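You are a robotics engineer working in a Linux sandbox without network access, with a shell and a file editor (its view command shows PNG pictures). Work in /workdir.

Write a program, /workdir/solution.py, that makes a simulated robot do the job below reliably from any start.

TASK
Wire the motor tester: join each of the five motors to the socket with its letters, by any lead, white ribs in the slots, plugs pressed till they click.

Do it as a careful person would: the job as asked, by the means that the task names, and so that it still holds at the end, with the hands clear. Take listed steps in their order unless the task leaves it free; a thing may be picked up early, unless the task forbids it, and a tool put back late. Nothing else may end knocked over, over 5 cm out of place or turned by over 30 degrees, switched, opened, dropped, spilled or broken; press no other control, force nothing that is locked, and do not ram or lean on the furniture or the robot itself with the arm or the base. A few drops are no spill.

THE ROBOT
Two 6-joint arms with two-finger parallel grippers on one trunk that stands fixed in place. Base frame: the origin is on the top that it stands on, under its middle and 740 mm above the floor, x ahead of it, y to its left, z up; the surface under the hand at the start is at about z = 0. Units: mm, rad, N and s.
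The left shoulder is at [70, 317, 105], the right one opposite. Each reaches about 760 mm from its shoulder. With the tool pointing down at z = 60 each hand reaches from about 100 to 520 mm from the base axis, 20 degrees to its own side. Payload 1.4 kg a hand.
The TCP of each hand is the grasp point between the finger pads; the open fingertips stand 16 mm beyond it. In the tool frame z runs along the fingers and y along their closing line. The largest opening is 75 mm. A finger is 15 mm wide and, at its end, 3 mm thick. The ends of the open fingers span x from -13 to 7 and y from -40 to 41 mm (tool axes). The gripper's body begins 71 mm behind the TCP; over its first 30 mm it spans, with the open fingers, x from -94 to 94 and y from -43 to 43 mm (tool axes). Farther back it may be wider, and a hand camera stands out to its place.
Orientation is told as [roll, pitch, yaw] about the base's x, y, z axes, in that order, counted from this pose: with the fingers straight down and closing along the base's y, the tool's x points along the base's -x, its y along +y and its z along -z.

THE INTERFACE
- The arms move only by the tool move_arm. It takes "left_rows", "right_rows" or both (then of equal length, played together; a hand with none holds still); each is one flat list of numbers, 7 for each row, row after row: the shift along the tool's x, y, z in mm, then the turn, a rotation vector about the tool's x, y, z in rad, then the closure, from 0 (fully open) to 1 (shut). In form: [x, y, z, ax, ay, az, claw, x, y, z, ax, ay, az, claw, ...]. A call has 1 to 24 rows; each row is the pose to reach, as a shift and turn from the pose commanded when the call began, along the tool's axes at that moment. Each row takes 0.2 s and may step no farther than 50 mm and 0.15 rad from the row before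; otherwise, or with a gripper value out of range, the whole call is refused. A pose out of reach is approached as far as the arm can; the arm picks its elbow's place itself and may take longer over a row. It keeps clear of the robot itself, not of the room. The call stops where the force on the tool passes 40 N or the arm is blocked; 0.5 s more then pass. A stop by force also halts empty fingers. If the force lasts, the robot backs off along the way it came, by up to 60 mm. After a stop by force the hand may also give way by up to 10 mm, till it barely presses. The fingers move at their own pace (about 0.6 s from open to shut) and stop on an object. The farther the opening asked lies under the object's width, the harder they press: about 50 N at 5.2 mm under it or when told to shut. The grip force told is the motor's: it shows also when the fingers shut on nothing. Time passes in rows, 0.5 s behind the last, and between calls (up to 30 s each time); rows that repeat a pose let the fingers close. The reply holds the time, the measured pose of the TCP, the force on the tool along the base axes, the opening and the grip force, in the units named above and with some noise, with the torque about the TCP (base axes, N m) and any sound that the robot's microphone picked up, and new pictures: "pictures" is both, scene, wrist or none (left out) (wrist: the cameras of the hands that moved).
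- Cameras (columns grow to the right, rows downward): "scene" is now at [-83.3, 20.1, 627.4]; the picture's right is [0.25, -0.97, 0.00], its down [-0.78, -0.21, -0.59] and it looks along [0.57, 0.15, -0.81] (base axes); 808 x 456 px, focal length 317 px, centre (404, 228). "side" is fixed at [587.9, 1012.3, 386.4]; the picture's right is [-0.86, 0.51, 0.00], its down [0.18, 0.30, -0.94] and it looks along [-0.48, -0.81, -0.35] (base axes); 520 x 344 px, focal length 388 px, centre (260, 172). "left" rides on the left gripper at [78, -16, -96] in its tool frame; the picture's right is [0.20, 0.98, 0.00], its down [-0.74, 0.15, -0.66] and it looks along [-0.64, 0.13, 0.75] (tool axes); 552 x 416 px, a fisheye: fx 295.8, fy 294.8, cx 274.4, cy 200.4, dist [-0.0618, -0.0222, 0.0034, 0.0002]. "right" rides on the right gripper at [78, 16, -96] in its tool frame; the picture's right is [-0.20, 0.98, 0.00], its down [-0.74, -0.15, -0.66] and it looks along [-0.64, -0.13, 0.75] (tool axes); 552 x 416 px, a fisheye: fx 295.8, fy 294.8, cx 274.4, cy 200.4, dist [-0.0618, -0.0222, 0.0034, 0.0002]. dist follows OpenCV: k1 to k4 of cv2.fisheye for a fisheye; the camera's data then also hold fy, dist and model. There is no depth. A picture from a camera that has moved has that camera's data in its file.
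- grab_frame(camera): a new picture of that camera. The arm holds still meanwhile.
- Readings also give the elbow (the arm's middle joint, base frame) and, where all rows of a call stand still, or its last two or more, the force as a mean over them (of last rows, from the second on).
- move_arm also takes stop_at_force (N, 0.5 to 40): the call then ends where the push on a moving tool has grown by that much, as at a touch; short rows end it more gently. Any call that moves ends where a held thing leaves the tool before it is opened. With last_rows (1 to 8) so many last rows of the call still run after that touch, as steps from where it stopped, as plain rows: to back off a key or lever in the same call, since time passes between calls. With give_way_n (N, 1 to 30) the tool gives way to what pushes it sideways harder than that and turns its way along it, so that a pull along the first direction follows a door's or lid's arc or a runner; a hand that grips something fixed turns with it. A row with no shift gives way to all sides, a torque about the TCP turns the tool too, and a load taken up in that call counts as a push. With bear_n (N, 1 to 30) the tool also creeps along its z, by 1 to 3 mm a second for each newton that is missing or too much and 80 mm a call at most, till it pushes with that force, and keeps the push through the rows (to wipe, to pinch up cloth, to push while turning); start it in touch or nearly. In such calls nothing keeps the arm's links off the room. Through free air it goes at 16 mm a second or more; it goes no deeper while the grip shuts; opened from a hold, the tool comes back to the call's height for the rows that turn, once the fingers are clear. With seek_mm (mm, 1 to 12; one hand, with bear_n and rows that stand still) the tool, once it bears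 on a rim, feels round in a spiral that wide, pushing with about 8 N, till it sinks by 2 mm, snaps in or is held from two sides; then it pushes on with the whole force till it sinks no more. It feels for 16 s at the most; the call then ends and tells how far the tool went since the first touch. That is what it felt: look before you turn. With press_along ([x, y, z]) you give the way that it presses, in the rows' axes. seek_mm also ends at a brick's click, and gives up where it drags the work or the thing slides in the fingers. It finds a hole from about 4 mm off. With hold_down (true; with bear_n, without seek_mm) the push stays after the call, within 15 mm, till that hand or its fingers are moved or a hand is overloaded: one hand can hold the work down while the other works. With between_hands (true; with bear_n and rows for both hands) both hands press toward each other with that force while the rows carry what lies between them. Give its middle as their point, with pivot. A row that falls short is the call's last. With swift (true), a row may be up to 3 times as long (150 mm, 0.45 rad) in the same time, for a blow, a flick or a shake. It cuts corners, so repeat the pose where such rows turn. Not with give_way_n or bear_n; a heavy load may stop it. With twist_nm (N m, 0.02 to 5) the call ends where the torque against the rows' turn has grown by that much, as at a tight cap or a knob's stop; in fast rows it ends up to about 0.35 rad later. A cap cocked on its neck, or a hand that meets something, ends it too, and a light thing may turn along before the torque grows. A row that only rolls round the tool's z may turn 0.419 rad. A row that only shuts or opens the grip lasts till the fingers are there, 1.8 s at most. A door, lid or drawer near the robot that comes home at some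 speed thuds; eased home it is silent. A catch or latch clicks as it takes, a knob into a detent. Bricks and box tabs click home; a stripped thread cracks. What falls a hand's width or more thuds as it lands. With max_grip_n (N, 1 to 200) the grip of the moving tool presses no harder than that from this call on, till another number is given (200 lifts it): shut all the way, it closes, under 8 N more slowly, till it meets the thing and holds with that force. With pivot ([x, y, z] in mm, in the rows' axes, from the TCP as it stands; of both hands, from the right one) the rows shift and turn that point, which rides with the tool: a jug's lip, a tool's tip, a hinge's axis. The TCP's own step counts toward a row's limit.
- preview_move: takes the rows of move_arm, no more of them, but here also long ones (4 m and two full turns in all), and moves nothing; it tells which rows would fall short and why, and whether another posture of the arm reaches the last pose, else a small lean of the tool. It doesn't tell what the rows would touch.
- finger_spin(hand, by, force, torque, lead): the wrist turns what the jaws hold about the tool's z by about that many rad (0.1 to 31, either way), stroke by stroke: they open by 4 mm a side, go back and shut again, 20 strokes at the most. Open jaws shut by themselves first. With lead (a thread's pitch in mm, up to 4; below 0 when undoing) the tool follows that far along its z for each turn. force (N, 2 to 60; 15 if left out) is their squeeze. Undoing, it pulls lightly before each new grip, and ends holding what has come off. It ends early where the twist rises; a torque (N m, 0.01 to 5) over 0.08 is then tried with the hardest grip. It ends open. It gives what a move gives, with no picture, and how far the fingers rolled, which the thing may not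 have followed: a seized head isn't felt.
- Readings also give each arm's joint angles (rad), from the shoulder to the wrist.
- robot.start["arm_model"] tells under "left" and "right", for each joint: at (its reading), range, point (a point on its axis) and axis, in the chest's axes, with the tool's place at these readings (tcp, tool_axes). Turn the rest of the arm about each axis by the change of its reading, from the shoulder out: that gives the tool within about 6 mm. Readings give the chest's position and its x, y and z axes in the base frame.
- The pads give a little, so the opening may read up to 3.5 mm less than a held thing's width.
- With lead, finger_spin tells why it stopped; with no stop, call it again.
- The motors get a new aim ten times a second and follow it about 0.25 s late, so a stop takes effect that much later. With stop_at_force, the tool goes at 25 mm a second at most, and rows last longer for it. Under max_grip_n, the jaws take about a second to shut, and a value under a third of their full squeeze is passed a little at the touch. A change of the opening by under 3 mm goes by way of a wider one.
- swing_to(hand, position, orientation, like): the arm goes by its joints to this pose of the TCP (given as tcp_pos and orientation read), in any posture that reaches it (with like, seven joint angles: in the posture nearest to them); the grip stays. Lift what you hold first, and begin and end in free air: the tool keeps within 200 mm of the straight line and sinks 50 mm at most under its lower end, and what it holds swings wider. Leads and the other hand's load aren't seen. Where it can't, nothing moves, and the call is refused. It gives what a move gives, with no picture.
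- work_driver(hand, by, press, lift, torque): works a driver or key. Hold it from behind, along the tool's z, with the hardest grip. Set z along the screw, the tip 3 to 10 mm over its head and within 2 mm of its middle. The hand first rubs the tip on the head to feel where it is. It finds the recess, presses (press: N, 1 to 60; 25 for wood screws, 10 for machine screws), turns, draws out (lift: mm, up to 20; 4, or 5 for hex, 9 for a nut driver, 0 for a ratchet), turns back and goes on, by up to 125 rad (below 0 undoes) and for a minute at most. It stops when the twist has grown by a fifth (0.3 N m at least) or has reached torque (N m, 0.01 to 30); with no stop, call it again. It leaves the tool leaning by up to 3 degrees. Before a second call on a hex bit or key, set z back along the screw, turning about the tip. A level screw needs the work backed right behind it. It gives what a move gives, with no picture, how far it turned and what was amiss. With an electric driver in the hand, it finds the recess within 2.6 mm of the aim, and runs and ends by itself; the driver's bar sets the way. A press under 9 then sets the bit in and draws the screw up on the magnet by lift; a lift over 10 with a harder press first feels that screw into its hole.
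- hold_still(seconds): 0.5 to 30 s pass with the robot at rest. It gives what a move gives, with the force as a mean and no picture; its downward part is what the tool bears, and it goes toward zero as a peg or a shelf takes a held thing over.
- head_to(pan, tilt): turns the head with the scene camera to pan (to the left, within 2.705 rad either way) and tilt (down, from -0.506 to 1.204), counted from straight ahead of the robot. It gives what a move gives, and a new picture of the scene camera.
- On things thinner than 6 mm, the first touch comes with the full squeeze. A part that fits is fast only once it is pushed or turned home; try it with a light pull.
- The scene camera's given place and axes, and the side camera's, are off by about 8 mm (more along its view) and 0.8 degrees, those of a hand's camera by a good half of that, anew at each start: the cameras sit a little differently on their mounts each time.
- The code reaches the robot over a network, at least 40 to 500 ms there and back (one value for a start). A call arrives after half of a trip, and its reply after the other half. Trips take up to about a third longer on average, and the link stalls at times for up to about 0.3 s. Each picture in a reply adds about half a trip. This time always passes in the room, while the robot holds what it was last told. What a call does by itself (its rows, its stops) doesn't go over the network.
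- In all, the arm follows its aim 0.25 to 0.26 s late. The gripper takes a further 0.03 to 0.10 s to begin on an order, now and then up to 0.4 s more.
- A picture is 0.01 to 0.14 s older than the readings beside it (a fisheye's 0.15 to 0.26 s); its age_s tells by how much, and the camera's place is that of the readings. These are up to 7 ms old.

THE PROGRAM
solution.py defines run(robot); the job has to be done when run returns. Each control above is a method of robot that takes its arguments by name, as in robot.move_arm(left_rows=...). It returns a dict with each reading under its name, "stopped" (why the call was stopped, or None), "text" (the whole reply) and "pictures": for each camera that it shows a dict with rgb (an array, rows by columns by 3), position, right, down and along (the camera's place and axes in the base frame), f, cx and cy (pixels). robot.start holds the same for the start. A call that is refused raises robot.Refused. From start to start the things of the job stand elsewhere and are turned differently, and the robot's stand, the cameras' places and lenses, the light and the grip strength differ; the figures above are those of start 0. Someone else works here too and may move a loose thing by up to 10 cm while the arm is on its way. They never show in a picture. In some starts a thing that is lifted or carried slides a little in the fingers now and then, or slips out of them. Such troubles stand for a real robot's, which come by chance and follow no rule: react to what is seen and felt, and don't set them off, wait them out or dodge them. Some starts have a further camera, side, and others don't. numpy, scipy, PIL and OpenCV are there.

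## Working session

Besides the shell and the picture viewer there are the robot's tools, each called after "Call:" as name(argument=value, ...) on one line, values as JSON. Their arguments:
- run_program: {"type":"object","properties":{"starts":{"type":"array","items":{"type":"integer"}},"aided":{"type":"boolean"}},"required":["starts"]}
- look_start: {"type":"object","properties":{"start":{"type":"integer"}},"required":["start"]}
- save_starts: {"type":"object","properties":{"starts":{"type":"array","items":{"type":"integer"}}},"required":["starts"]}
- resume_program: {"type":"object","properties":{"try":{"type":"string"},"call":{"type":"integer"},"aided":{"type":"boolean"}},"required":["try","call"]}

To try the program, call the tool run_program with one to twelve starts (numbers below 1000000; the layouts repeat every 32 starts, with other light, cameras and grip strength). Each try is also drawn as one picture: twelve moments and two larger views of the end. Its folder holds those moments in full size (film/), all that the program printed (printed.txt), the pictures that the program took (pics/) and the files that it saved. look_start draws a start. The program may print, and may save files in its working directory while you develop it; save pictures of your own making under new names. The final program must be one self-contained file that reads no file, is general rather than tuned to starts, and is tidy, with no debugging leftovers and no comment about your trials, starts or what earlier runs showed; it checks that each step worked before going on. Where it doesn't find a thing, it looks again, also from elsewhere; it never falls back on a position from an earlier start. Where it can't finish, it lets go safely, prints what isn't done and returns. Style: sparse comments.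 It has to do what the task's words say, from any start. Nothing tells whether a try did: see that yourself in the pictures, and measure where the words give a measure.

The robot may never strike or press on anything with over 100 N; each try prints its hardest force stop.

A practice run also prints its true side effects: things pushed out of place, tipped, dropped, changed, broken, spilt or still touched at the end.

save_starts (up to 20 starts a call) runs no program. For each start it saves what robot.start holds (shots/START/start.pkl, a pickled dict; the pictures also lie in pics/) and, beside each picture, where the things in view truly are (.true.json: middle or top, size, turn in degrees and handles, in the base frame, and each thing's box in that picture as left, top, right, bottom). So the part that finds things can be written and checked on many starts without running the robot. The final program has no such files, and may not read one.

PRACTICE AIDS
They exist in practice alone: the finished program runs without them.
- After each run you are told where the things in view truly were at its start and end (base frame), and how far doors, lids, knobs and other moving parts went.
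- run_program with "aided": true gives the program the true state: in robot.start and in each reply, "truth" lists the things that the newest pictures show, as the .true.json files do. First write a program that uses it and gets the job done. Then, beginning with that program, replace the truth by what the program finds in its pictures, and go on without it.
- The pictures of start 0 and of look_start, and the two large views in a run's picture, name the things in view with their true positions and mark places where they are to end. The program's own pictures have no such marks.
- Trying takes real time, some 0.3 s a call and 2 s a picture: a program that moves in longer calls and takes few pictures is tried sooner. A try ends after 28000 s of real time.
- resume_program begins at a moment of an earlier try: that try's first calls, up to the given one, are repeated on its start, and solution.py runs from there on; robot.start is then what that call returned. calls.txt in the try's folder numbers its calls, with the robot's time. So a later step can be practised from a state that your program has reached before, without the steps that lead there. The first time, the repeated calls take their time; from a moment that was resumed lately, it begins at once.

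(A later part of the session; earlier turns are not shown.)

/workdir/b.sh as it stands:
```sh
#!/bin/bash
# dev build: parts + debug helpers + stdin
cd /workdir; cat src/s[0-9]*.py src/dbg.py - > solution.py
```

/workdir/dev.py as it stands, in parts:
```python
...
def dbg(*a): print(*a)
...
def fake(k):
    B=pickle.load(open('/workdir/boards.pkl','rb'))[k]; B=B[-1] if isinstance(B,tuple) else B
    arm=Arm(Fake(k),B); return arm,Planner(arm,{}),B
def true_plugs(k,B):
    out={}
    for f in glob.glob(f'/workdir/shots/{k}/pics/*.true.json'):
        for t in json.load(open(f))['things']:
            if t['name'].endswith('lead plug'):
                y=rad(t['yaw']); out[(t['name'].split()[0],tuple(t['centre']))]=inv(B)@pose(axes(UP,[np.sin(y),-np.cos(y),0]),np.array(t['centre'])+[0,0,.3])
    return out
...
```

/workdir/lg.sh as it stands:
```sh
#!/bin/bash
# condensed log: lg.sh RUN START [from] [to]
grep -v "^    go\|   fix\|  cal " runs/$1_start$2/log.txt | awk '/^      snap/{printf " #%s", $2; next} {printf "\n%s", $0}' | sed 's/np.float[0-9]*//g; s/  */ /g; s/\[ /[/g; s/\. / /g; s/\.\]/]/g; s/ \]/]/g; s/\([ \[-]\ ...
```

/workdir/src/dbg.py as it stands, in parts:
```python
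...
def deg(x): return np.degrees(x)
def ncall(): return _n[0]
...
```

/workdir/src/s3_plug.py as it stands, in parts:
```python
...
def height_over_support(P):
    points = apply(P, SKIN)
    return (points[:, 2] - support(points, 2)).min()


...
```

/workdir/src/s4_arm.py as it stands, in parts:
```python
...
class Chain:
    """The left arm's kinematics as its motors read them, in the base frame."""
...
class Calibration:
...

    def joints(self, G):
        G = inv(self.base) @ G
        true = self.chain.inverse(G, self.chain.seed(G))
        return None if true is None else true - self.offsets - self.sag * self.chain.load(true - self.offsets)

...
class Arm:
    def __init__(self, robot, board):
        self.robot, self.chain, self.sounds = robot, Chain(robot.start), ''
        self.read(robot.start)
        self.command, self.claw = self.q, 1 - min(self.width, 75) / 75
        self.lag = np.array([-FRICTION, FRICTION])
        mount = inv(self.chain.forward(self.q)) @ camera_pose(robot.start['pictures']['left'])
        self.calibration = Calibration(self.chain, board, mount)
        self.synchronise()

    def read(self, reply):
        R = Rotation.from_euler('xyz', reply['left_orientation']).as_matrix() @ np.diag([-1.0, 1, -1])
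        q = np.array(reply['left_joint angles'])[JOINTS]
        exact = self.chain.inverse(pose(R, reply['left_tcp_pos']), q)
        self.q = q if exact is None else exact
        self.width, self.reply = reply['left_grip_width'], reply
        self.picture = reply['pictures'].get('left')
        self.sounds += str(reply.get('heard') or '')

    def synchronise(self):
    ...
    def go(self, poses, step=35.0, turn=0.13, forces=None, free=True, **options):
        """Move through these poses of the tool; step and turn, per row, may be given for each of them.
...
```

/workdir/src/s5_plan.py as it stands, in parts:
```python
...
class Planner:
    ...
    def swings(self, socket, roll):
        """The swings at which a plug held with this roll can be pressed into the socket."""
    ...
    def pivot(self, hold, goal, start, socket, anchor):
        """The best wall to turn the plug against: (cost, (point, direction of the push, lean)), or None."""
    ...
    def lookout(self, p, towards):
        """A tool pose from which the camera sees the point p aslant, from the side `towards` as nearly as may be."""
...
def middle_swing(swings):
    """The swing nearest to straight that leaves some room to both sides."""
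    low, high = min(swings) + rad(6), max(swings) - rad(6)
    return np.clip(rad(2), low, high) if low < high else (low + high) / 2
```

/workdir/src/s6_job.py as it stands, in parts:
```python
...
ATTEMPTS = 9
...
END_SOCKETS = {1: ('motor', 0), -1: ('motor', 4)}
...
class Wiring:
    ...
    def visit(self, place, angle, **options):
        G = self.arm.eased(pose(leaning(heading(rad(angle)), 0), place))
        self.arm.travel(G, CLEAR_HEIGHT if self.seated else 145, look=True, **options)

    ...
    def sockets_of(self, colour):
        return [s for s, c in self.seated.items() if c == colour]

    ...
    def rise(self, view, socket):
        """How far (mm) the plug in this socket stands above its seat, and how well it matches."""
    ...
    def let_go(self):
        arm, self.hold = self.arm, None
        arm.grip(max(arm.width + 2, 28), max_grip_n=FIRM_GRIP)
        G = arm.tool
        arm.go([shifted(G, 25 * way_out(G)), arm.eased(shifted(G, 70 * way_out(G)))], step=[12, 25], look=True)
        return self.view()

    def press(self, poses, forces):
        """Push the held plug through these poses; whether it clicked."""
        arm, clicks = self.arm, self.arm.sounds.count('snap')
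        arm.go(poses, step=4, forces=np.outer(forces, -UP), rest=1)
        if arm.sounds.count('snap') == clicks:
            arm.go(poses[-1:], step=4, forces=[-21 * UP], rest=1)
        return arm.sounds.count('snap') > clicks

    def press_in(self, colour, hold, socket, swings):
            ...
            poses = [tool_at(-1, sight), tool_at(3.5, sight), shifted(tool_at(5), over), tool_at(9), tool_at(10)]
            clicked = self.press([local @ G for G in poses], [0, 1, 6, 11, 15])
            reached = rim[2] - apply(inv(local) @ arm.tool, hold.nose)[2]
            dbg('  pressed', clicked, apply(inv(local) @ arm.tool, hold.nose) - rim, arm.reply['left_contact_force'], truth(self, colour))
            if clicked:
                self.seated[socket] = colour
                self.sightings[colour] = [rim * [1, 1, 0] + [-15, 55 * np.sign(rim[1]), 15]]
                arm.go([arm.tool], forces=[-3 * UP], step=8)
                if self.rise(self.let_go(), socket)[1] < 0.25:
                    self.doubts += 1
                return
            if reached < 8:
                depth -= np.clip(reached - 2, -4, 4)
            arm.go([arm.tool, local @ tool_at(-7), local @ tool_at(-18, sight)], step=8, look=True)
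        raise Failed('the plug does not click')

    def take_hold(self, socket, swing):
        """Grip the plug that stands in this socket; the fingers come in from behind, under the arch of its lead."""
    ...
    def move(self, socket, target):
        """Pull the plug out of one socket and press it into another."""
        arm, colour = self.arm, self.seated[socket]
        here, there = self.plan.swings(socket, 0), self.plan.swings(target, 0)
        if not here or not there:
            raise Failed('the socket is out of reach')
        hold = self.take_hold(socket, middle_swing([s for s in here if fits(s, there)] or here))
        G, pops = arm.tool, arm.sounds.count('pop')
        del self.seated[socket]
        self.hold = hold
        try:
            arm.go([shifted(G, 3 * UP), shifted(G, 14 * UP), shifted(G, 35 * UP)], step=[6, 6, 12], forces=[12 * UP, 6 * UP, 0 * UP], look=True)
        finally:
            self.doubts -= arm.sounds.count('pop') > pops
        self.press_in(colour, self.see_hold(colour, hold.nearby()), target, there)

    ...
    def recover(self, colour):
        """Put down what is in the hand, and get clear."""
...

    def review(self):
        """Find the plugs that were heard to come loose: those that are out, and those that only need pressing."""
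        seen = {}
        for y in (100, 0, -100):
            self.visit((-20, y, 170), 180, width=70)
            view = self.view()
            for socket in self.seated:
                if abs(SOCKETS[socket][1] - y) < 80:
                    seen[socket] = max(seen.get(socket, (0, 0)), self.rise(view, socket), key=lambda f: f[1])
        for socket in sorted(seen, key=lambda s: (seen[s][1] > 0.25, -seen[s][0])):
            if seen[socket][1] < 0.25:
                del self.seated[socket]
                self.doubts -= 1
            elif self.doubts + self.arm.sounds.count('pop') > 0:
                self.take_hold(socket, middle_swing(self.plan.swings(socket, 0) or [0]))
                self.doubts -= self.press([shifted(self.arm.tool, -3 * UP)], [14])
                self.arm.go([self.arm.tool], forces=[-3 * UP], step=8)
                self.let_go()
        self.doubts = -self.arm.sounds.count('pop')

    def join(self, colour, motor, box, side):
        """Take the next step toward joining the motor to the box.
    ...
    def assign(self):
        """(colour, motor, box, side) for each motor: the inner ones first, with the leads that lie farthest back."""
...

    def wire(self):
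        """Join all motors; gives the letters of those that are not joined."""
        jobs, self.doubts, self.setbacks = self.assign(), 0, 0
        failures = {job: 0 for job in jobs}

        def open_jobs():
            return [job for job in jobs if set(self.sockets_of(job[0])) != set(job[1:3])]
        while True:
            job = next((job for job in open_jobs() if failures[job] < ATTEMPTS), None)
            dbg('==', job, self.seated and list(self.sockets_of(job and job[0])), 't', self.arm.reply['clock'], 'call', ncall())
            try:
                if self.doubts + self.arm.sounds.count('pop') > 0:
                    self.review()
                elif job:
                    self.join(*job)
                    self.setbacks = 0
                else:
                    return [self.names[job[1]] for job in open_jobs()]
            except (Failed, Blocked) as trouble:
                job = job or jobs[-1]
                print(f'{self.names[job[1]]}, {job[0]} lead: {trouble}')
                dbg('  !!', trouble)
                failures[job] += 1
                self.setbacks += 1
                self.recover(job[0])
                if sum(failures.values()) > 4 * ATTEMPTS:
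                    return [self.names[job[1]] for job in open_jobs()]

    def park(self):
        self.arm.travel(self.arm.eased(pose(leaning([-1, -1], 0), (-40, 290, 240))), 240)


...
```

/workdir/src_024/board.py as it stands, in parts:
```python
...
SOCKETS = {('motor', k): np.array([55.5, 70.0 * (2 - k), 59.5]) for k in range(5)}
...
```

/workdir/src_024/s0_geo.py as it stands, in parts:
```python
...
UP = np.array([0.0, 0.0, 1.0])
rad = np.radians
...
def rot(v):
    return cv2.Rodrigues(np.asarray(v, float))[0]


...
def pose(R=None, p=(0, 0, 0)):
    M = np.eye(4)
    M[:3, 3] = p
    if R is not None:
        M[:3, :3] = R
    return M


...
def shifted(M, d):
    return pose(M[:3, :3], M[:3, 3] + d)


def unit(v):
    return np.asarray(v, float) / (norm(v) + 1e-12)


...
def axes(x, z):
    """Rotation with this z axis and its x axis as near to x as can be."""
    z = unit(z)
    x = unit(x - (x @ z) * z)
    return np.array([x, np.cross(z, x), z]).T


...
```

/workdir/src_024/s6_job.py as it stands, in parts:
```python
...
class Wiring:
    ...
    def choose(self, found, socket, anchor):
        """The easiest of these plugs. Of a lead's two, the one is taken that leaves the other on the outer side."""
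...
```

```bash
cd /workdir; python3 - <<'E'
p='src/s4_arm.py'; s=open(p).read()
s=s.replace("self.robot, self.chain, self.sounds = robot, Chain(robot.start), ''","self.robot, self.chain, self.clicks, self.pops = robot, Chain(robot.start), 0, 0")
s=s.replace("        self.sounds += str(reply.get('heard') or '')\n","        self.clicks += str(reply.get('heard')).count('snap')\n        self.pops += str(reply.get('heard')).count('pop')\n")
open(p,'w').write(s)
p='src/s6_job.py'; s=open(p).read()
s=s.replace("self.arm.sounds.count('snap')","self.arm.clicks").replace("arm.sounds.count('snap')","arm.clicks")
s=s.replace("""                if self.rise(self.let_go(), socket)[1] < 0.25:
                    self.doubts += 1
""","""                arm.pops += self.rise(self.let_go(), socket)[1] < 0.25
""")
s=s.replace("G, pops = arm.tool, arm.sounds.count('pop')","G, pops = arm.tool, arm.pops")
s=s.replace("self.doubts -= arm.sounds.count('pop') > pops","arm.pops = max(pops, arm.pops - 1)")
a=s.index("    def review"); b=s.index("    def join")
s=s[:a]+'''    def review(self):
        """Look at all plugs that are in, and find those that were heard to come loose: they are out, or need pressing."""
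        arm, seen = self.arm, {}
        loose, arm.pops = arm.pops, 0
        for y in (100, 0, -100):
            self.visit((-20, y, 185), 180, width=70)
            view = self.view()
            for socket in self.seated:
                if abs(SOCKETS[socket][1] - y) < 80:
                    seen[socket] = max(seen.get(socket, (0, 0)), self.rise(view, socket), key=lambda f: f[1])
        for socket in sorted(seen, key=lambda s: (seen[s][1] > 0.25, -seen[s][0])):
            if seen[socket][1] < 0.25:
                del self.seated[socket]
                loose -= 1
            elif loose > 0:
                self.take_hold(socket, middle_swing(self.plan.swings(socket, 0) or [0]))
                loose -= self.press([shifted(arm.tool, -3 * UP)], [14])
                arm.go([arm.tool], forces=[-3 * UP], step=8)
                self.let_go()

'''+s[b:]
a=s.index("    def wire"); b=s.index("    def park")
s=s[:a]+'''    def wire(self):
        """Join all motors; gives the letters of those that are not joined."""
        jobs, self.setbacks, reviewed = self.assign(), 0, False
        failures = {job: 0 for job in jobs}
        while True:
            left = [job for job in jobs if set(self.sockets_of(job[0])) != set(job[1:3])]
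            job = next((job for job in left if failures[job] < ATTEMPTS), None)
            dbg('==', job, self.sockets_of(job and job[0]), 't', self.arm.reply['clock'], 'call', ncall())
            if not job and reviewed and not self.arm.pops or sum(failures.values()) > 4 * ATTEMPTS:
                return [self.names[job[1]] for job in left]
            try:
                reviewed = not job or self.arm.pops > 0
                if reviewed:
                    self.review()
                else:
                    self.join(*job)
                    self.setbacks = 0
            except (Failed, Blocked) as trouble:
                job = job or jobs[-1]
                print(f'{self.names[job[1]]}, {job[0]} lead: {trouble}')
                dbg('  !!', trouble)
                failures[job] += 1
                self.setbacks += 1
                self.recover(job[0])

'''+s[b:]
s=s.replace("""                print(f'{self.names[job[1]]}, {job[0]} lead: {trouble}')
""","""                # print(f'{self.names[job[1]]}, {job[0]} lead: {trouble}')  # restore
""")
open(p,'w').write(s)
E
cat > t10.py <<'E'
from dev import *
for k in [int(a) for a in sys.argv[1:]]:
    arm,pl,B=fake(k); t=time.time(); o=[]
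    TP=true_plugs(k,B)
    for (c,cen),P in sorted(TP.items(),key=lambda a:a[0]):
        if any(c2==c and Q[0,3]>P[0,3]+5 for (c2,_),Q in TP.items()): continue
        s=('motor',0) if P[1,3]>0 else ('motor',4)
        r=pl.choose(P,s,None)
        pv=r and r[2] and pl.pivot(r[1],0,P[:3,3],s,None)
        o.append(f"{c[:2]}:{r and (round(float(r[0]),1),round(deg(r[1].swing)),r[1].roll,r[2])} w{pv and pv[1][0][:2].round()}")
    print(k,B[:2,3].round(),' '.join(o),round(time.time()-t)); o=[]
    for side,box in ((1,1),(-1,4)):
        pl.seated.clear(); pl.seated[END_SOCKETS[side]]='red'
        for tilt,roll in ((45,0),(45,35),(60,20),(25,30)):
            P=pose(axes(UP,[-np.sin(rad(tilt)),0,-np.cos(rad(tilt))])@rot([0,0,side*rad(roll)]),[45,192*side,20]); P=shifted(P,-UP*height_over_support(P))
            r=pl.choose(P,('box',box),SOCKETS[END_SOCKETS[side]])
            pv=r and r[2] and pl.pivot(r[1],0,P[:3,3],('box',box),None)
            o.append(f"{r and (round(float(r[0]),1),round(deg(r[1].swing)),r[1].roll,int(r[2]))} w{pv and pv[1][0][:2].round()}")
        lk=pl.lookout(P[:3,3],unit([-1,.3*side,0])); o.append(f'lk{(lk@arm.calibration.mount)[:3,3].round()} rib{P[:3,0]}\n     ')
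    print('     ',' '.join(o),round(time.time()-t))
E
python3 t10.py 0 2 5 14 | sed 's/\. / /g; s/  */ /g'
```

```text
0 [306 272.] bl:(0.3, 70, 0, True) w[ 63 161.] gr:(0.4, 75, 0, True) w[ 63 161.] or:(0.8, 85, 0, True) w[ 63 -161.] re:(0.4, 70, 0, True) w[-47 132.] ye:(0.3, 70, 0, True) w[ -88 -132.] 1
 (1.9, 65, 0, 1) w[-47 132.] (0.7, 65, 0, 1) w[-47 132.] (1.4, 75, 0, 1) w[-47 132.] (1.3, 65, 0, 1) w[-47 132.] lk[-82 209 214.] rib[-0.8 0.5 0.4]
 (1.9, 65, 0, 1) w[ -47 -132.] (0.7, 65, 0, 1) w[ -47 -132.] (1.4, 75, 0, 1) w[ -47 -132.] (1.2, 65, 0, 1) w[ -47 -132.] lk[ -7 -163 214.] rib[-0.8 -0.5 0.4]
 4
2 [296 160.] bl:(0.3, 70, 0, True) w[ 63 161.] gr:(1.4, 85, 0, True) w[ 63 161.] or:(1.1, 95, 0, True) w[ 63 -161.] re:(0.3, 70, 0, True) w[-47 132.] ye:(0.5, 75, 0, True) w[ -88 -132.] 1
 (1.9, 65, 0, 1) w[-47 132.] (0.7, 65, 0, 1) w[-47 132.] (1.4, 75, 0, 1) w[-47 132.] (1.3, 65, 0, 1) w[-47 132.] lk[-83 208 214.] rib[-0.8 0.5 0.4]
 (1.9, 65, 0, 1) w[ -47 -132.] (2.1, -75, 2, 1) w[-101 -122] (1.4, 75, 0, 1) w[ -47 -132.] (1.2, 65, 0, 1) w[ -47 -132.] lk[ -83 -209 214.] rib[-0.8 -0.5 0.4]
 5
5 [251 335.] bl:(0.3, 70, 0, True) w[ 63 161.] gr:(0.8, 85, 0, True) w[ 63 161.] or:(0.3, 70, 0, True) w[ 63 -161.] re:(0.4, 70, 0, True) w[-68 132.] ye:(0.3, 70, 0, True) w[ -88 -132.] 1
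 (1.9, 65, 0, 1) w[-47 132.] (0.7, 65, 0, 1) w[-47 132.] (1.4, 75, 0, 1) w[-47 132.] (1.3, 65, 0, 1) w[-47 132.] lk[-84 210 214.] rib[-0.8 0.5 0.4]
 (1.9, 65, 0, 1) w[ -47 -132.] (0.7, 65, 0, 1) w[ -47 -132.] (1.4, 75, 0, 1) w[ -47 -132.] (1.2, 65, 0, 1) w[ -47 -132.] lk[ -8 -162 214.] rib[-0.8 -0.5 0.4]
 4
14 [251 225.] bl:(0.3, 70, 0, True) w[ 63 161.] gr:(0.2, 70, 0, True) w[ 63 161.] or:(1.0, 90, 0, True) w[ 63 -161.] re:(0.4, 70, 0, True) w[-68 132.] ye:(0.8, 80, 0, True) w[ -47 -132.] 1
 (1.9, 65, 0, 1) w[-47 132.] (0.7, 65, 0, 1) w[-47 132.] (1.4, 75, 0, 1) w[-47 132.] (1.3, 65, 0, 1) w[-47 132.] lk[-84 209 214.] rib[-0.8 0.5 0.4]
 (1.9, 65, 0, 1) w[ -47 -132.] (0.7, 65, 0, 1) w[ -47 -132.] (1.4, 75, 0, 1) w[ -47 -132.] (1.2, 65, 0, 1) w[ -47 -132.] lk[ -9 -163 214.] rib[-0.8 -0.5 0.4]
 4
```

```bash
cd /workdir; echo "CAP=620" | ./b.sh; python3 -c "import ast;ast.parse(open('solution.py').read())"
```

```text
(no output)
```

Call:
run_program(starts=[0,1,3,5,9,14,22,26], aided=true)

```text
start 0: the program ran to its end; ended at 657 s after 227 calls; force stops 1, the hardest at 40 N; side effects: none; picture: runs/025_start0/film.png
truly, at the start (base frame, mm): red-plugged lead middle [182.0, 601.0, 3.0]; red lead plug middle [186.0, 494.0, 6.0], turned 14.0 degrees; red lead plug middle [229.0, 504.0, 6.0], turned 14.0 degrees; blue-plugged lead middle [299.0, 609.0, 3.0]; blue lead plug middle [278.0, 503.0, 6.0], turned 0.0 degrees; blue lead plug middle [322.0, 503.0, 6.0], turned 0.0 degrees; green-plugged lead middle [399.0, 597.0, 3.0]; green lead plug middle [386.0, 489.0, 6.0], turned 5.0 degrees; green lead plug middle [430.0, 493.0, 6.0], turned 5.0 degrees; yellow-plugged lead middle [126.0, 26.0, 3.0]; yellow lead plug middle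 [103.0, 132.0, 6.0], turned -179.0 degrees; yellow lead plug middle [147.0, 132.0, 6.0], turned -179.0 degrees; orange-plugged lead middle [343.0, -84.0, 3.0]; orange lead plug middle [336.0, 24.0, 6.0], turned 172.0 degrees; orange lead plug middle [380.0, 18.0, 6.0], turned 172.0 degrees; ring gear middle [290.0, -265.0, 14.0], turned -90.0 degrees
truly, at the end (base frame, mm): red-plugged lead middle [182.0, 601.0, 3.0]; red lead plug middle [186.0, 494.0, 6.0], turned 14.0 degrees; red lead plug middle [229.0, 504.0, 6.0], turned 14.0 degrees; blue-plugged lead middle [299.0, 609.0, 3.0]; blue lead plug middle [278.0, 503.0, 6.0], turned 0.0 degrees; blue lead plug middle [322.0, 503.0, 6.0], turned 0.0 degrees; green-plugged lead middle [319.0, 449.0, 33.0]; green lead plug middle [387.0, 491.0, 7.0], turned 173.0 degrees; green lead plug middle [169.0, 394.0, 13.0], turned -60.0 degrees; yellow-plugged lead middle [124.0, 25.0, 3.0]; yellow lead plug middle [103.0, 132.0, 6.0], turned -179.0 degrees; yellow lead plug middle [146.0, 131.0, 6.0], turned 180.0 degrees; orange-plugged lead middle [421.0, 133.0, 77.0]; orange lead plug middle [353.0, 130.0, 69.0], turned -91.0 degrees; orange lead plug middle [345.0, 76.0, 10.0], turned -58.0 degrees; ring gear middle [290.0, -265.0, 14.0], turned -90.0 degrees
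seated 1 t 656.2

start 1: the program ran to its end; ended at 640 s after 201 calls; force stops 0; side effects: none; picture: runs/025_start1/film.png
truly, at the start (base frame, mm): red-plugged lead middle [229.0, 604.0, 3.0]; red lead plug middle [185.0, 516.0, 6.0], turned -32.0 degrees; red lead plug middle [223.0, 493.0, 6.0], turned -32.0 degrees; blue-plugged lead middle [281.0, 654.0, 3.0]; blue lead plug middle [251.0, 550.0, 6.0], turned -5.0 degrees; blue lead plug middle [294.0, 546.0, 6.0], turned -5.0 degrees; green-plugged lead middle [385.0, 628.0, 3.0]; green lead plug middle [360.0, 523.0, 6.0], turned -2.0 degrees; green lead plug middle [404.0, 522.0, 6.0], turned -2.0 degrees; yellow-plugged lead middle [135.0, 48.0, 3.0]; yellow lead plug middle [85.0, 144.0, 6.0], turned -164.0 degrees; yellow lead plug middle [127.0, 156.0, 6.0], turned -164.0 degrees; orange-plugged lead middle [297.0, -102.0, 3.0]; orange lead plug middle [317.0, 5.0, 6.0], turned 158.0 degrees; orange lead plug middle [358.0, -12.0, 6.0], turned 158.0 degrees; ring gear middle [290.0, -265.0, 14.0], turned -90.0 degrees
truly, at the end (base frame, mm): red-plugged lead middle [229.0, 604.0, 3.0]; red lead plug middle [185.0, 516.0, 6.0], turned -32.0 degrees; red lead plug middle [223.0, 493.0, 6.0], turned -32.0 degrees; blue-plugged lead middle [281.0, 654.0, 3.0]; blue lead plug middle [251.0, 550.0, 6.0], turned -5.0 degrees; blue lead plug middle [294.0, 546.0, 6.0], turned -5.0 degrees; green-plugged lead middle [291.0, 242.0, 71.0]; green lead plug middle [242.0, 320.0, 48.0], turned -90.0 degrees; green lead plug middle [352.0, 200.0, 69.0], turned -90.0 degrees; yellow-plugged lead middle [135.0, 48.0, 3.0]; yellow lead plug middle [85.0, 144.0, 6.0], turned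 -164.0 degrees; yellow lead plug middle [127.0, 156.0, 6.0], turned -164.0 degrees; orange-plugged lead middle [413.0, 113.0, 48.0]; orange lead plug middle [306.0, 70.0, 10.0], turned -80.0 degrees; orange lead plug middle [353.0, 130.0, 70.0], turned -89.0 degrees; ring gear middle [290.0, -265.0, 14.0], turned -90.0 degrees
seated 3 t 638.0

start 3: the program ran to its end; ended at 684 s after 247 calls; force stops 0; side effects: none; picture: runs/025_start3/film.png
truly, at the start (base frame, mm): red-plugged lead middle [138.0, 647.0, 3.0]; red lead plug middle [126.0, 540.0, 6.0], turned 6.0 degrees; red lead plug middle [170.0, 544.0, 6.0], turned 6.0 degrees; blue-plugged lead middle [167.0, 588.0, 12.0]; blue lead plug middle [127.0, 489.0, 6.0], turned -4.0 degrees; blue lead plug middle [171.0, 486.0, 6.0], turned -4.0 degrees; green-plugged lead middle [309.0, 613.0, 3.0]; green lead plug middle [339.0, 509.0, 6.0], turned 28.0 degrees; green lead plug middle [378.0, 529.0, 6.0], turned 28.0 degrees; yellow-plugged lead middle [68.0, -59.0, 3.0]; yellow lead plug middle [62.0, 49.0, 6.0], turned 172.0 degrees; yellow lead plug middle [105.0, 43.0, 6.0], turned 172.0 degrees; orange-plugged lead middle [386.0, -90.0, 3.0]; orange lead plug middle [317.0, -7.0, 6.0], turned -152.0 degrees; orange lead plug middle [356.0, 14.0, 6.0], turned -152.0 degrees; wiring chart middle [542.0, 284.0, 133.0], turned -94.0 degrees
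truly, at the end (base frame, mm): red-plugged lead middle [138.0, 647.0, 3.0]; red lead plug middle [126.0, 540.0, 6.0], turned 6.0 degrees; red lead plug middle [170.0, 544.0, 6.0], turned 6.0 degrees; blue-plugged lead middle [166.0, 588.0, 12.0]; blue lead plug middle [127.0, 489.0, 6.0], turned -4.0 degrees; blue lead plug middle [171.0, 486.0, 6.0], turned -4.0 degrees; green-plugged lead middle [264.0, 429.0, 45.0]; green lead plug middle [375.0, 462.0, 8.0], turned 28.0 degrees; green lead plug middle [302.0, 410.0, 69.0], turned -90.0 degrees; yellow-plugged lead middle [68.0, -59.0, 3.0]; yellow lead plug middle [62.0, 49.0, 6.0], turned 172.0 degrees; yellow lead plug middle [105.0, 43.0, 6.0], turned 172.0 degrees; orange-plugged lead middle [346.0, 103.0, 47.0]; orange lead plug middle [228.0, 86.0, 12.0], turned 146.0 degrees; orange lead plug middle [327.0, 64.0, 11.0], turned 171.0 degrees; ring gear middle [240.0, -265.0, 14.0], turned -90.0 degrees
seated 1 t 684.0

start 5: the program ran to its end; ended at 665 s after 239 calls; force stops 0; side effects: none; picture: runs/025_start5/film.png
truly, at the start (base frame, mm): red-plugged lead middle [48.0, 638.0, 3.0]; red lead plug middle [85.0, 536.0, 6.0], turned 32.0 degrees; red lead plug middle [122.0, 560.0, 6.0], turned 32.0 degrees; blue-plugged lead middle [198.0, 654.0, 3.0]; blue lead plug middle [179.0, 548.0, 6.0], turned 2.0 degrees; blue lead plug middle [223.0, 549.0, 6.0], turned 2.0 degrees; green-plugged lead middle [362.0, 684.0, 3.0]; green lead plug middle [323.0, 582.0, 6.0], turned -10.0 degrees; green lead plug middle [366.0, 575.0, 6.0], turned -10.0 degrees; yellow-plugged lead middle [96.0, 71.0, 3.0]; yellow lead plug middle [58.0, 172.0, 6.0], turned -171.0 degrees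; yellow lead plug middle [101.0, 179.0, 6.0], turned -171.0 degrees; orange-plugged lead middle [244.0, -13.0, 3.0]; orange lead plug middle [216.0, 92.0, 6.0], turned -177.0 degrees; orange lead plug middle [260.0, 94.0, 6.0], turned -177.0 degrees; wiring chart middle [546.0, 229.0, 133.0], turned -89.0 degrees
truly, at the end (base frame, mm): red-plugged lead middle [48.0, 649.0, 3.0]; red lead plug middle [69.0, 551.0, 6.0], turned 31.0 degrees; red lead plug middle [122.0, 560.0, 6.0], turned 33.0 degrees; blue-plugged lead middle [197.0, 639.0, 3.0]; blue lead plug middle [185.0, 530.0, 6.0], turned 5.0 degrees; blue lead plug middle [230.0, 537.0, 6.0], turned 5.0 degrees; green-plugged lead middle [68.0, 521.0, 32.0]; green lead plug middle [55.0, 540.0, 18.0], turned -180.0 degrees; green lead plug middle [112.0, 502.0, 8.0], turned -90.0 degrees; yellow-plugged lead middle [96.0, 71.0, 3.0]; yellow lead plug middle [58.0, 172.0, 6.0], turned -171.0 degrees; yellow lead plug middle [101.0, 179.0, 6.0], turned -171.0 degrees; orange-plugged lead middle [244.0, -13.0, 3.0]; orange lead plug middle [216.0, 92.0, 6.0], turned -177.0 degrees; orange lead plug middle [260.0, 94.0, 6.0], turned -177.0 degrees; ring gear middle [240.0, -215.0, 14.0], turned -90.0 degrees
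seated 1 t 663.7

start 9: the program ran to its end; ended at 654 s after 255 calls; force stops 0; side effects: none; picture: runs/025_start9/film.png
truly, at the start (base frame, mm): red-plugged lead middle [133.0, 528.0, 3.0]; red lead plug middle [77.0, 436.0, 6.0], turned -19.0 degrees; red lead plug middle [118.0, 421.0, 6.0], turned -19.0 degrees; blue-plugged lead middle [223.0, 607.0, 3.0]; blue lead plug middle [244.0, 501.0, 6.0], turned 23.0 degrees; blue lead plug middle [285.0, 518.0, 6.0], turned 23.0 degrees; green-plugged lead middle [392.0, 638.0, 3.0]; green lead plug middle [362.0, 534.0, 6.0], turned -5.0 degrees; green lead plug middle [406.0, 530.0, 6.0], turned -5.0 degrees; yellow-plugged lead middle [103.0, 20.0, 3.0]; yellow lead plug middle [83.0, 127.0, 6.0], turned 179.0 degrees; yellow lead plug middle [127.0, 126.0, 6.0], turned 179.0 degrees; orange-plugged lead middle [379.0, -62.0, 3.0]; orange lead plug middle [364.0, 45.0, 6.0], turned 176.0 degrees; orange lead plug middle [408.0, 42.0, 6.0], turned 176.0 degrees; ring gear middle [290.0, -265.0, 14.0], turned -90.0 degrees
truly, at the end (base frame, mm): red-plugged lead middle [133.0, 528.0, 3.0]; red lead plug middle [77.0, 436.0, 6.0], turned -19.0 degrees; red lead plug middle [118.0, 421.0, 6.0], turned -19.0 degrees; blue-plugged lead middle [223.0, 607.0, 3.0]; blue lead plug middle [244.0, 501.0, 6.0], turned 23.0 degrees; blue lead plug middle [285.0, 518.0, 6.0], turned 23.0 degrees; green-plugged lead middle [271.0, 245.0, 101.0]; green lead plug middle [242.0, 320.0, 49.0], turned -89.0 degrees; green lead plug middle [352.0, 200.0, 70.0], turned -91.0 degrees; yellow-plugged lead middle [103.0, 20.0, 3.0]; yellow lead plug middle [83.0, 127.0, 6.0], turned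 179.0 degrees; yellow lead plug middle [127.0, 126.0, 6.0], turned 179.0 degrees; orange-plugged lead middle [283.0, 132.0, 51.0]; orange lead plug middle [260.0, 66.0, 7.0], turned -38.0 degrees; orange lead plug middle [352.0, 130.0, 69.0], turned -90.0 degrees; ring gear middle [290.0, -265.0, 14.0], turned -90.0 degrees
seated 3 t 654.2

start 14: the program ran to its end; ended at 626 s after 224 calls; force stops 0; side effects: none; picture: runs/025_start14/film.png
truly, at the start (base frame, mm): red-plugged lead middle [111.0, 543.0, 3.0]; red lead plug middle [41.0, 461.0, 6.0], turned -28.0 degrees; red lead plug middle [80.0, 440.0, 6.0], turned -28.0 degrees; blue-plugged lead middle [256.0, 550.0, 4.0]; blue lead plug middle [219.0, 445.0, 6.0], turned -11.0 degrees; blue lead plug middle [249.0, 450.0, 6.0], turned -18.0 degrees; green-plugged lead middle [314.0, 546.0, 4.0]; green lead plug middle [306.0, 442.0, 6.0], turned 9.0 degrees; green lead plug middle [348.0, 441.0, 6.0], turned 9.0 degrees; yellow-plugged lead middle [143.0, -159.0, 3.0]; yellow lead plug middle [122.0, -53.0, 6.0], turned 180.0 degrees; yellow lead plug middle [166.0, -53.0, 6.0], turned 180.0 degrees; orange-plugged lead middle [388.0, -98.0, 3.0]; orange lead plug middle [325.0, -11.0, 6.0], turned -156.0 degrees; orange lead plug middle [365.0, 7.0, 6.0], turned -156.0 degrees; ring gear middle [240.0, -315.0, 14.0], turned -90.0 degrees
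truly, at the end (base frame, mm): red-plugged lead middle [111.0, 543.0, 3.0]; red lead plug middle [41.0, 461.0, 6.0], turned -28.0 degrees; red lead plug middle [80.0, 440.0, 6.0], turned -28.0 degrees; blue-plugged lead middle [336.0, 410.0, 9.0]; blue lead plug middle [239.0, 442.0, 6.0], turned -96.0 degrees; blue lead plug middle [229.0, 427.0, 6.0], turned -105.0 degrees; green-plugged lead middle [362.0, 369.0, 52.0]; green lead plug middle [256.0, 408.0, 9.0], turned -157.0 degrees; green lead plug middle [302.0, 360.0, 69.0], turned -90.0 degrees; yellow-plugged lead middle [143.0, -159.0, 3.0]; yellow lead plug middle [122.0, -53.0, 6.0], turned 180.0 degrees; yellow lead plug middle [166.0, -53.0, 6.0], turned 180.0 degrees; orange-plugged lead middle [288.0, 6.0, 19.0]; orange lead plug middle [219.0, 15.0, 13.0], turned 101.0 degrees; orange lead plug middle [247.0, 14.0, 6.0], turned -18.0 degrees; ring gear middle [240.0, -315.0, 14.0], turned -90.0 degrees
seated 1 t 625.5

start 22: the program ran to its end; ended at 678 s after 215 calls; force stops 0; side effects: none; picture: runs/025_start22/film.png
truly, at the start (base frame, mm): red-plugged lead middle [37.0, 526.0, 3.0]; red lead plug middle [81.0, 427.0, 6.0], turned 36.0 degrees; red lead plug middle [116.0, 452.0, 6.0], turned 36.0 degrees; blue-plugged lead middle [270.0, 604.0, 3.0]; blue lead plug middle [263.0, 497.0, 6.0], turned 8.0 degrees; blue lead plug middle [307.0, 503.0, 6.0], turned 8.0 degrees; green-plugged lead middle [475.0, 603.0, 3.0]; green lead plug middle [457.0, 496.0, 6.0], turned 2.0 degrees; green lead plug middle [501.0, 498.0, 6.0], turned 2.0 degrees; yellow-plugged lead middle [161.0, -61.0, 3.0]; yellow lead plug middle [166.0, 47.0, 6.0], turned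 165.0 degrees; yellow lead plug middle [208.0, 36.0, 6.0], turned 165.0 degrees; orange-plugged lead middle [295.0, -95.0, 3.0]; orange lead plug middle [292.0, 13.0, 6.0], turned 170.0 degrees; orange lead plug middle [335.0, 6.0, 6.0], turned 170.0 degrees; ring gear middle [290.0, -265.0, 14.0], turned -90.0 degrees
truly, at the end (base frame, mm): red-plugged lead middle [37.0, 526.0, 3.0]; red lead plug middle [81.0, 427.0, 6.0], turned 36.0 degrees; red lead plug middle [116.0, 452.0, 6.0], turned 36.0 degrees; blue-plugged lead middle [270.0, 604.0, 3.0]; blue lead plug middle [263.0, 497.0, 6.0], turned 8.0 degrees; blue lead plug middle [307.0, 503.0, 6.0], turned 8.0 degrees; green-plugged lead middle [269.0, 215.0, 93.0]; green lead plug middle [352.0, 200.0, 69.0], turned -90.0 degrees; green lead plug middle [242.0, 320.0, 49.0], turned -90.0 degrees; yellow-plugged lead middle [166.0, -61.0, 3.0]; yellow lead plug middle [166.0, 47.0, 6.0], turned 166.0 degrees; yellow lead plug middle [212.0, 37.0, 6.0], turned 171.0 degrees; orange-plugged lead middle [282.0, 37.0, 43.0]; orange lead plug middle [352.0, 130.0, 70.0], turned -90.0 degrees; orange lead plug middle [190.0, 26.0, 14.0], turned -7.0 degrees; ring gear middle [290.0, -265.0, 14.0], turned -90.0 degrees
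seated 3 t 676.0

start 26: the program ran to its end; ended at 625 s after 228 calls; force stops 0; side effects: none; picture: runs/025_start26/film.png
truly, at the start (base frame, mm): red-plugged lead middle [218.0, 611.0, 4.0]; red lead plug middle [192.0, 507.0, 6.0], turned -3.0 degrees; red lead plug middle [236.0, 503.0, 6.0], turned -2.0 degrees; blue-plugged lead middle [249.0, 546.0, 3.0]; blue lead plug middle [206.0, 449.0, 6.0], turned -11.0 degrees; blue lead plug middle [248.0, 436.0, 6.0], turned -12.0 degrees; green-plugged lead middle [397.0, 599.0, 3.0]; green lead plug middle [354.0, 500.0, 6.0], turned -12.0 degrees; green lead plug middle [397.0, 491.0, 6.0], turned -12.0 degrees; yellow-plugged lead middle [169.0, 18.0, 4.0]; yellow lead plug middle [100.0, 100.0, 6.0], turned -150.0 degrees; yellow lead plug middle [139.0, 122.0, 6.0], turned -150.0 degrees; orange-plugged lead middle [248.0, -99.0, 3.0]; orange lead plug middle [228.0, 7.0, 6.0], turned 179.0 degrees; orange lead plug middle [272.0, 7.0, 6.0], turned 179.0 degrees; ring gear middle [290.0, -315.0, 14.0], turned -90.0 degrees
truly, at the end (base frame, mm): red-plugged lead middle [218.0, 611.0, 4.0]; red lead plug middle [192.0, 507.0, 6.0], turned -3.0 degrees; red lead plug middle [236.0, 503.0, 6.0], turned -2.0 degrees; blue-plugged lead middle [249.0, 546.0, 3.0]; blue lead plug middle [206.0, 449.0, 6.0], turned -11.0 degrees; blue lead plug middle [248.0, 436.0, 6.0], turned -12.0 degrees; green-plugged lead middle [337.0, 240.0, 78.0]; green lead plug middle [242.0, 270.0, 49.0], turned -90.0 degrees; green lead plug middle [352.0, 150.0, 69.0], turned -90.0 degrees; yellow-plugged lead middle [168.0, 18.0, 4.0]; yellow lead plug middle [100.0, 100.0, 6.0],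 turned -150.0 degrees; yellow lead plug middle [138.0, 122.0, 6.0], turned -151.0 degrees; orange-plugged lead middle [399.0, 62.0, 42.0]; orange lead plug middle [281.0, 30.0, 10.0], turned -84.0 degrees; orange lead plug middle [353.0, 80.0, 70.0], turned -90.0 degrees; ring gear middle [290.0, -315.0, 14.0], turned -90.0 degrees
seated 3 t 624.5
```

```bash
cd /workdir; W=150 ./lg.sh 025 0 | head -110
```

```text
fingers .9886363636363636 [79.1 -17.4 -101.5] [195 160 109]
{'red': [[-110.0, 227.0, 7.0], [-68.0, 237.0, 8.0]], 'orange': [[36.0, -245.0, 7.0], [78.0, -251.0, 8.0]], 'yellow': [[-151.0, -138.0, 7.0], [-195.0, 
== ('green', ('motor', 3), ('box', 1), 1) [] t 33.6 call 9
 plug [89.2 219.3 6.6] nose [.2 -1 -.2] rib [0 -.2 1] .89 [(0.5)] <[89 219 6] y5 t90> <[133 223 6] y5 t90> #0
 plug [133.1 223.1 6.6] nose [.2 -1 -.1] rib [0 -.1 1] .89 [(0.5)] <[89 219 6] y5 t90> <[133 223 6] y5 t90> #1
 grasp .42 75 0 True
 near [133.1 221.8 7] [.1 -1 -.1] [0 -.1 1] .89 gap -.1 <[89 219 6] y5 t90> <[133 223 6] y5 t90> #2
 near [133.2 222.8 6] [.1 -1 -0] [0 -0 1] .91 gap -.3 <[89 219 6] y5 t90> <[133 223 6] y5 t90> #3
 down [-.4 -.3 2.1] [13.5 -0 13.2] 80 axis [0 -.2 -1] [-3.9, -4.5, .4] <[89 219 6] y5 t90> <[133 223 6] y5 t90>
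 held [9.9 .8 17.2] 71 0 .93 w 15.7 5.8 <[89 219 6] y5 t90> <[132 222 34] y4 t90> T[12 0 16] #4
 pivot .42 [63.8 189.9 62.8] [0 -1 0] goal 2 [-4 24]
 held [6.8 1.9 20.3] 57 0 .9 w 15.7 6.4 <[82 196 7] y37 t90> <[62 183 42] y0 t61> T[13 -1 14] #5
 push 1.2 [1.6 8.5 2] <[82 194 11] y39 t69> <[67 173 50] y0 t25>
 wall 2.0 [1.7 .3 1.8] [.5 -.3 .1] <[82 194 12] y38 t68> <[67 169 49] y0 t9>
 held [-6.9 -.4 24.9] 5 0 .9 w 15.8 4.4 <[84 192 15] y16 t54> <[66 173 82] y0 t8> T[-5 -0 25] #6
 held [-7.3 .3 24.9] 6 0 .92 w 15.0 46.4 <[83 189 17] y-124 t25> <[37 138 96] y-90 t6> T[-6 0 25] #7
 held [-7 .3 25] 7 0 .89 w 15.0 46.8 <[85 189 16] y-122 t32> <[50 139 86] y-90 t4> T[-6 1 24] #8
 miss [.3 .2 0] nose [-4.5 -.7 6.5]
 HEARD snap call 27
 pressed True [.4 .9 -10.8] [-.3, .4, 14.1] <[86 189 16] y-120 t36> 
 rise ('motor', 0) [.1 -.1 1.3] .79 <[86 189 16] y-121 t35>  #9
== ('green', ('motor', 3), ('box', 1), 1) [('motor', 0)] t 90.6 call 30
 plug [89 187.9 9.6] nose [-1 .2 -.1] rib [0 .5 .9] .8 [(0.32)] <[86 189 16] y-121 t35>  #10
 plug [85.8 187.4 13.7] nose [-.8 .6 .2] rib [-.3 -.1 -.9] .65 [.0, .0] <[86 189 16] y-121 t35>  #11
 plug [85.8 188.3 14.5] nose [-.6 .1 -.8] rib [-.6 .6 .5] .89 [(0.46), (0.5), (0.5)] <[86 188 16] y-120 t37>  #12
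 grasp 1.24 65 0 True
 near [85.2 189.3 16.9] [-.5 .1 -.8] [-.7 .6 .5] .88 gap -.2 <[85 189 16] y-121 t35>  #13
 near [85.3 189.6 16.8] [-.5 0 -.8] [-.7 .6 .5] .9 gap -.4 <[85 189 16] y-121 t35>  #14
 down [.2 -.4 -.4] [12.3 0 12.7] 65 axis [.5 -.4 -.8] [2.0, 1.6, .2] <[85 189 16] y-121 t35> 
 held [9.9 1 14.3] 58 0 .9 w 16.5 5.7 <[85 188 51] y-119 t35>  T[12 1 12] #15
 pivot .63 [-46 160.5 46.1] [0 -1 0] goal 2 [-16 8]
 held [9.9 1.4 14.7] 58 0 .8 w 16.6 5.5 <[-45 151 28] y-5 t49>  T[12 -1 12] #16
 wall 1.2 [-.5 -1.8 -.7] [-.2 .8 -.1] <[-46 143 22] y0 t8> 
 held [-4.1 -.8 20.6] 12 0 .86 w 15.9 2.3 <[-45 149 59] y0 t16>  T[-8 -1 27] #17
 held [-4.1 -.1 20.8] 12 0 .87 w 14.9 45.7 <[-63 49 69] y-89 t10>  T[-8 1 27] #18
 held [-4 -.9 20.3] 12 0 .9 w 14.9 46.2 <[-55 50 60] y-89 t10>  T[-8 0 26] #19
 miss [.4 -.1 0] nose [-5.6 -1.1 7.6]
 HEARD snap call 50
 pressed True [-4.5 -1.3 -4.9] [-1.3, -.3, 20.4] <[-53 50 49] y-89 t9> 
 rise ('box', 1) [.1 -.5 3.3] .82 <[-54 50 49] y-90 t7>  #20
== ('green', ('motor', 3), ('box', 1), 1) [('motor', 0), ('box', 1)] t 159.9 call 53
 rise ('motor', 0) [.1 .4 -.3] .77 <[-54 50 49] y-90 t7>  #21
 HEARD pop call 58
 held [-.4 .5 18.2] -1 0 .89 w 15.1 33.5 <[-54 50 49] y-90 t7> <[54 140 105] y-90 t0> T[-0 0 18] #22
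 held [-.6 .8 18.2] -2 0 .76 w 15.1 33.5  <[42 -73 96] y-90 t2> T[-1 0 18] #23
 held [-.6 .8 18.2] -2 0 .73 w 15.1 33.4  <[49 -72 86] y-90 t4> T[0 -0 18] #24
 miss [-2.2 -.9 0] nose [-5.5 -1.7 6.2]
 held [-.3 .5 18.3] -1 0 .76 w 15.1 33.8  <[52 -73 86] y-90 t3> T[-0 -1 18] #25
 miss [.4 -1.3 0] nose [-3.2 -2.2 6.6]
 held [-.4 .6 18.2] -2 0 .74 w 15.1 33.0  <[51 -71 89] y-90 t2> T[1 -1 18] #26
 miss [3 .6 0] nose [-2.5 -.6 9.7]
 pressed False [-3.1 1.6 -4] [2.1, -.7, 27.2]  <[53 -68 78] y-90 t4>
 held [1.4 .2 16.2] -5 0 .75 w 15.1 33.4  <[44 -70 95] y-90 t4> T[-1 1 19] #27
 held [1.2 .5 16.3] -5 0 .73 w 15.1 33.5  <[50 -73 85] y-91 t6> T[0 -1 18] #28
 miss [-1.7 -1.2 0] nose [-5.5 -2.1 7.7]
 held [1.5 .1 16.3] -5 0 .75 w 15.1 33.6  <[52 -71 84] y-90 t6> T[0 -1 17] #29
 miss [-.7 .4 0] nose [-3.8 -.4 6.3]
 HEARD snap call 69
 pressed True [1.6 -.6 -8.8] [3.6, -.1, 17.2]  
 rise ('motor', 3) [0 .1 1.8] .71   #30
== ('orange', ('motor', 2), ('box', 4), -1) [] t 204.8 call 72
 plug [82 -253.2 6.6] nose [.2 1 -.1] rib [.1 .1 1] .88 [(0.5)] <[39 -246 6] y172 t90> <[83 -252 6] y172 t90> #31
 plug [38.7 -246.8 6.6] nose [.2 1 -.2] rib [0 .2 1] .86 [(0.5)] <[39 -246 6] y172 t90> <[83 -252 6] y172 t90> #32
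 grasp .99 85 0 True
 near [83.7 -251.7 5.8] [.1 1 -0] [0 0 1] .8 gap -.8 <[39 -246 6] y172 t90> <[83 -252 6] y172 t90> #33
 near [83.2 -252.9 5.9] [.1 1 0] [-0 -0 1] .81 gap -.6 <[39 -246 6] y172 t90> <[83 -252 6] y172 t90> #34
 down [0 .2 0] [14.7 0 10.6] 90 axis [0 0 -1] [-6.2, 7.0, -1.4] <[39 -246 6] y172 t90> <[83 -252 6] y172 t90>
 held [15.7 .3 12.2] 89 0 .91 w 15.6 6.3 <[39 -246 6] y172 t90> <[83 -253 43] y172 t90> T[15 -1 11] #35
 pivot 1.63 [-47.3 -169.1 35.4] [0 1 0] goal 6 [0 24]
 held [16.1 -1.1 6.3] 115 0 .63 w 15.6 6.2 <[23 -235 6] y92 t90> <[-48 -157 19] y180 t70> T[16 0 11] #36
 push 1.2 [-.9 -1.6 -.9] <[29 -231 6] y80 t90> <[-47 -125 41] y-180 t98>
 wall 2.0 [-.4 -.8 -.8] [.4 -.2 -.1] <[29 -231 6] y80 t90> <[-47 -125 41] y-180 t99>
 held [11.7 2 15.2] 85 0 .75 w 15.7 5.0 <[32 -229 6] y74 t90> <[-47 -127 76] y-180 t99> T[15 -0 7] #37
 pivot .87 [-49 -164.4 36.9] [0 1 0] goal 6 [0 24]
 held [12.8 .1 7] 122 0 .9 w 15.7 5.1 <[33 -226 6] y91 t90> <[-47 -152 32] y-179 t100> T[14 0 4] #38
 wall 1.2 [-1.5 6.1 .2] [.3 1.8 -.3] <[36 -223 6] y80 t90> <[-49 -112 47] y-180 t115>
 held [-6.2 -.1 26] -31 0 .5 w 15.7 5.0 <[37 -223 6] y78 t90> <[-46 -125 82] y-180 t113> T[15 -0 4] #39
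 pivot .65 [-122.8 -121.9 52.9] [1 0 0] goal 6 [0 24]
 held [-7 -1.1 24.1] -37 0 .5 w 15.7 5.7 <[45 -201 6] y72 t90> <[-137 -123 53] y-90 t129> T[15 -0 4] #40
 wall 1.2 [7.6 -1.3 -.1] [.5 -2.1 -.3] <[47 -200 6] y75 t90> <[-112 -122 44] y-90 t108>
 held [15.8 2.5 11.4] 81 0 .61 w 15.6 4.9 <[47 -199 6] y73 t90> <[-125 -120 80] y-91 t110> T[14 -0 5] #41
 !! the plug is held the wrong way
 lay [-143.9 -213 17] [-.8 -.5 .2]
== ('orange', ('motor', 2), ('box', 4), -1) [] t 275.4 call 96
 plug [-164.6 -219.1 9.7] nose [-1 -.1 -.2] rib [0 -.9 .5] .82 [.0] <[46 -197 8] y125 t90> <[-165 -220 11] y-74 t78> #42
 plug [-163.9 -220 10.6] nose [-1 -.2 -.3] rib [-.1 -.6 .8] .82 [(0.43), (0.25)] <[46 -197 8] y125 t90> <[-165 -220 11] y-74 t78> #43
 grasp 1.44 70 3 True
 near [-166.9 -219.6 10.8] [-1 -.1 -.2] [-.1 -.7 .7] .84 gap -.1 <[46 -197 8] y125 t90> <[-165 -220 11] y-74 t78> #44
 near [-166.8 -218.9 11.4] [-1 -.1 -.3] [-.1 -.8 .6] .81 gap -.3 <[46 -197 8] y125 t90> <[-165 -220 11] y-74 t78> #45
 down [1.8 -1.8 3.6] [12.2 .5 13.5] 65 axis [-.1 -.5 -.9] [2.7, 3.0, 5.2] <[46 -197 8] y125 t90> <[-166 -223 11] y-74 t78>
 held [15.1 -1.5 15.3] 59 3 .74 w 11.5 20.9 <[46 -197 8] y140 t90> <[-164 -229 37] y-51 t69> T[11 -0 26] #46
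 pivot .59 [-86.5 -167 47.6] [0 1 0] goal 2 [-4 24]
 held [14.8 -1.6 15.9] 58 3 .82 w 11.5 20.5 <[16 -206 8] y-69 t90> <[-87 -165 22] y-93 t39> T[11 0 26] #47
 push 1.2 [1 -14.4 -.5] <[16 -206 8] y-67 t90> <[-87 -150 22] y-92 t48>
 push 2.0 [.7 -12.9 .1] <[16 -205 8] y-65 t90> <[-87 -150 22] y-91 t46>
 push 2.8 [1 -12.7 .5] <[16 -205 8] y-64 t90> <[-87 -150 22] y-91 t45>
 push 3.5999999999999996 [1.6 -12.2 .1] <[16 -205 8] y-64 t90> <[-87 -150 22] y-91 t45>
 push 4.3999999999999995 [1.6 -11.1 -.2] <[16 -205 9] y-64 t90> <[-87 -150 21] y-91 t42>
 wall 5.199999999999999 [1.7 -10.6 -.2] [-.3 -2.5 .4] <[16 -205 9] y-64 t90> <[-87 -150 21] y-91 t41>
 held [11.2 -.6 19.4] 35 3 .84 w 11.4 20.0 <[16 -206 8] y-68 t90> <[-88 -143 58] y-91 t44> T[8 -0 27] #48
 pivot .29 [-67.4 -167.6 48.6] [0 1 0] goal 2 [-4 24]
 held [11.7 -1.4 17.6] 50 3 .81 w 11.4 20.1 <[14 -206 8] y-91 t90> <[-71 -162 22] y-90 t44> T[8 -1 27] #49
 push 1.2 [-.5 -13.6 -.5] <[14 -206 8] y-78 t90> <[-68 -150 22] y-91 t42>
 push 2.0 [-.4 -13 -.6] <[14 -206 8] y-78 t90> <[-68 -150 21] y-91 t42>
 push 2.8 [-.2 -12.7 -.6] <[14 -206 8] y-77 t90> <[-68 -150 21] y-91 t42>
 push 3.5999999999999996 [-0 -12.5 -.5] <[14 -206 8] y-77 t90> <[-68 -150 21] y-91 t42>
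 push 4.3999999999999995 [.2 -12.2 -.7] <[14 -206 8] y-77 t90> <[-68 -149 22] y-91 t41>
 wall 5.199999999999999 [.5 -11.5 -.3] [-0 -2.9 .5] <[14 -206 8] y-77 t90> <[-68 -149 22] y-91 t40>
 held [10.9 -1.3 18.6] 44 3 .82 w 11.5 19.3 <[14 -206 8] y-63 t90> <[-69 -142 57] y-91 t43> T[8 -0 28] #50
```

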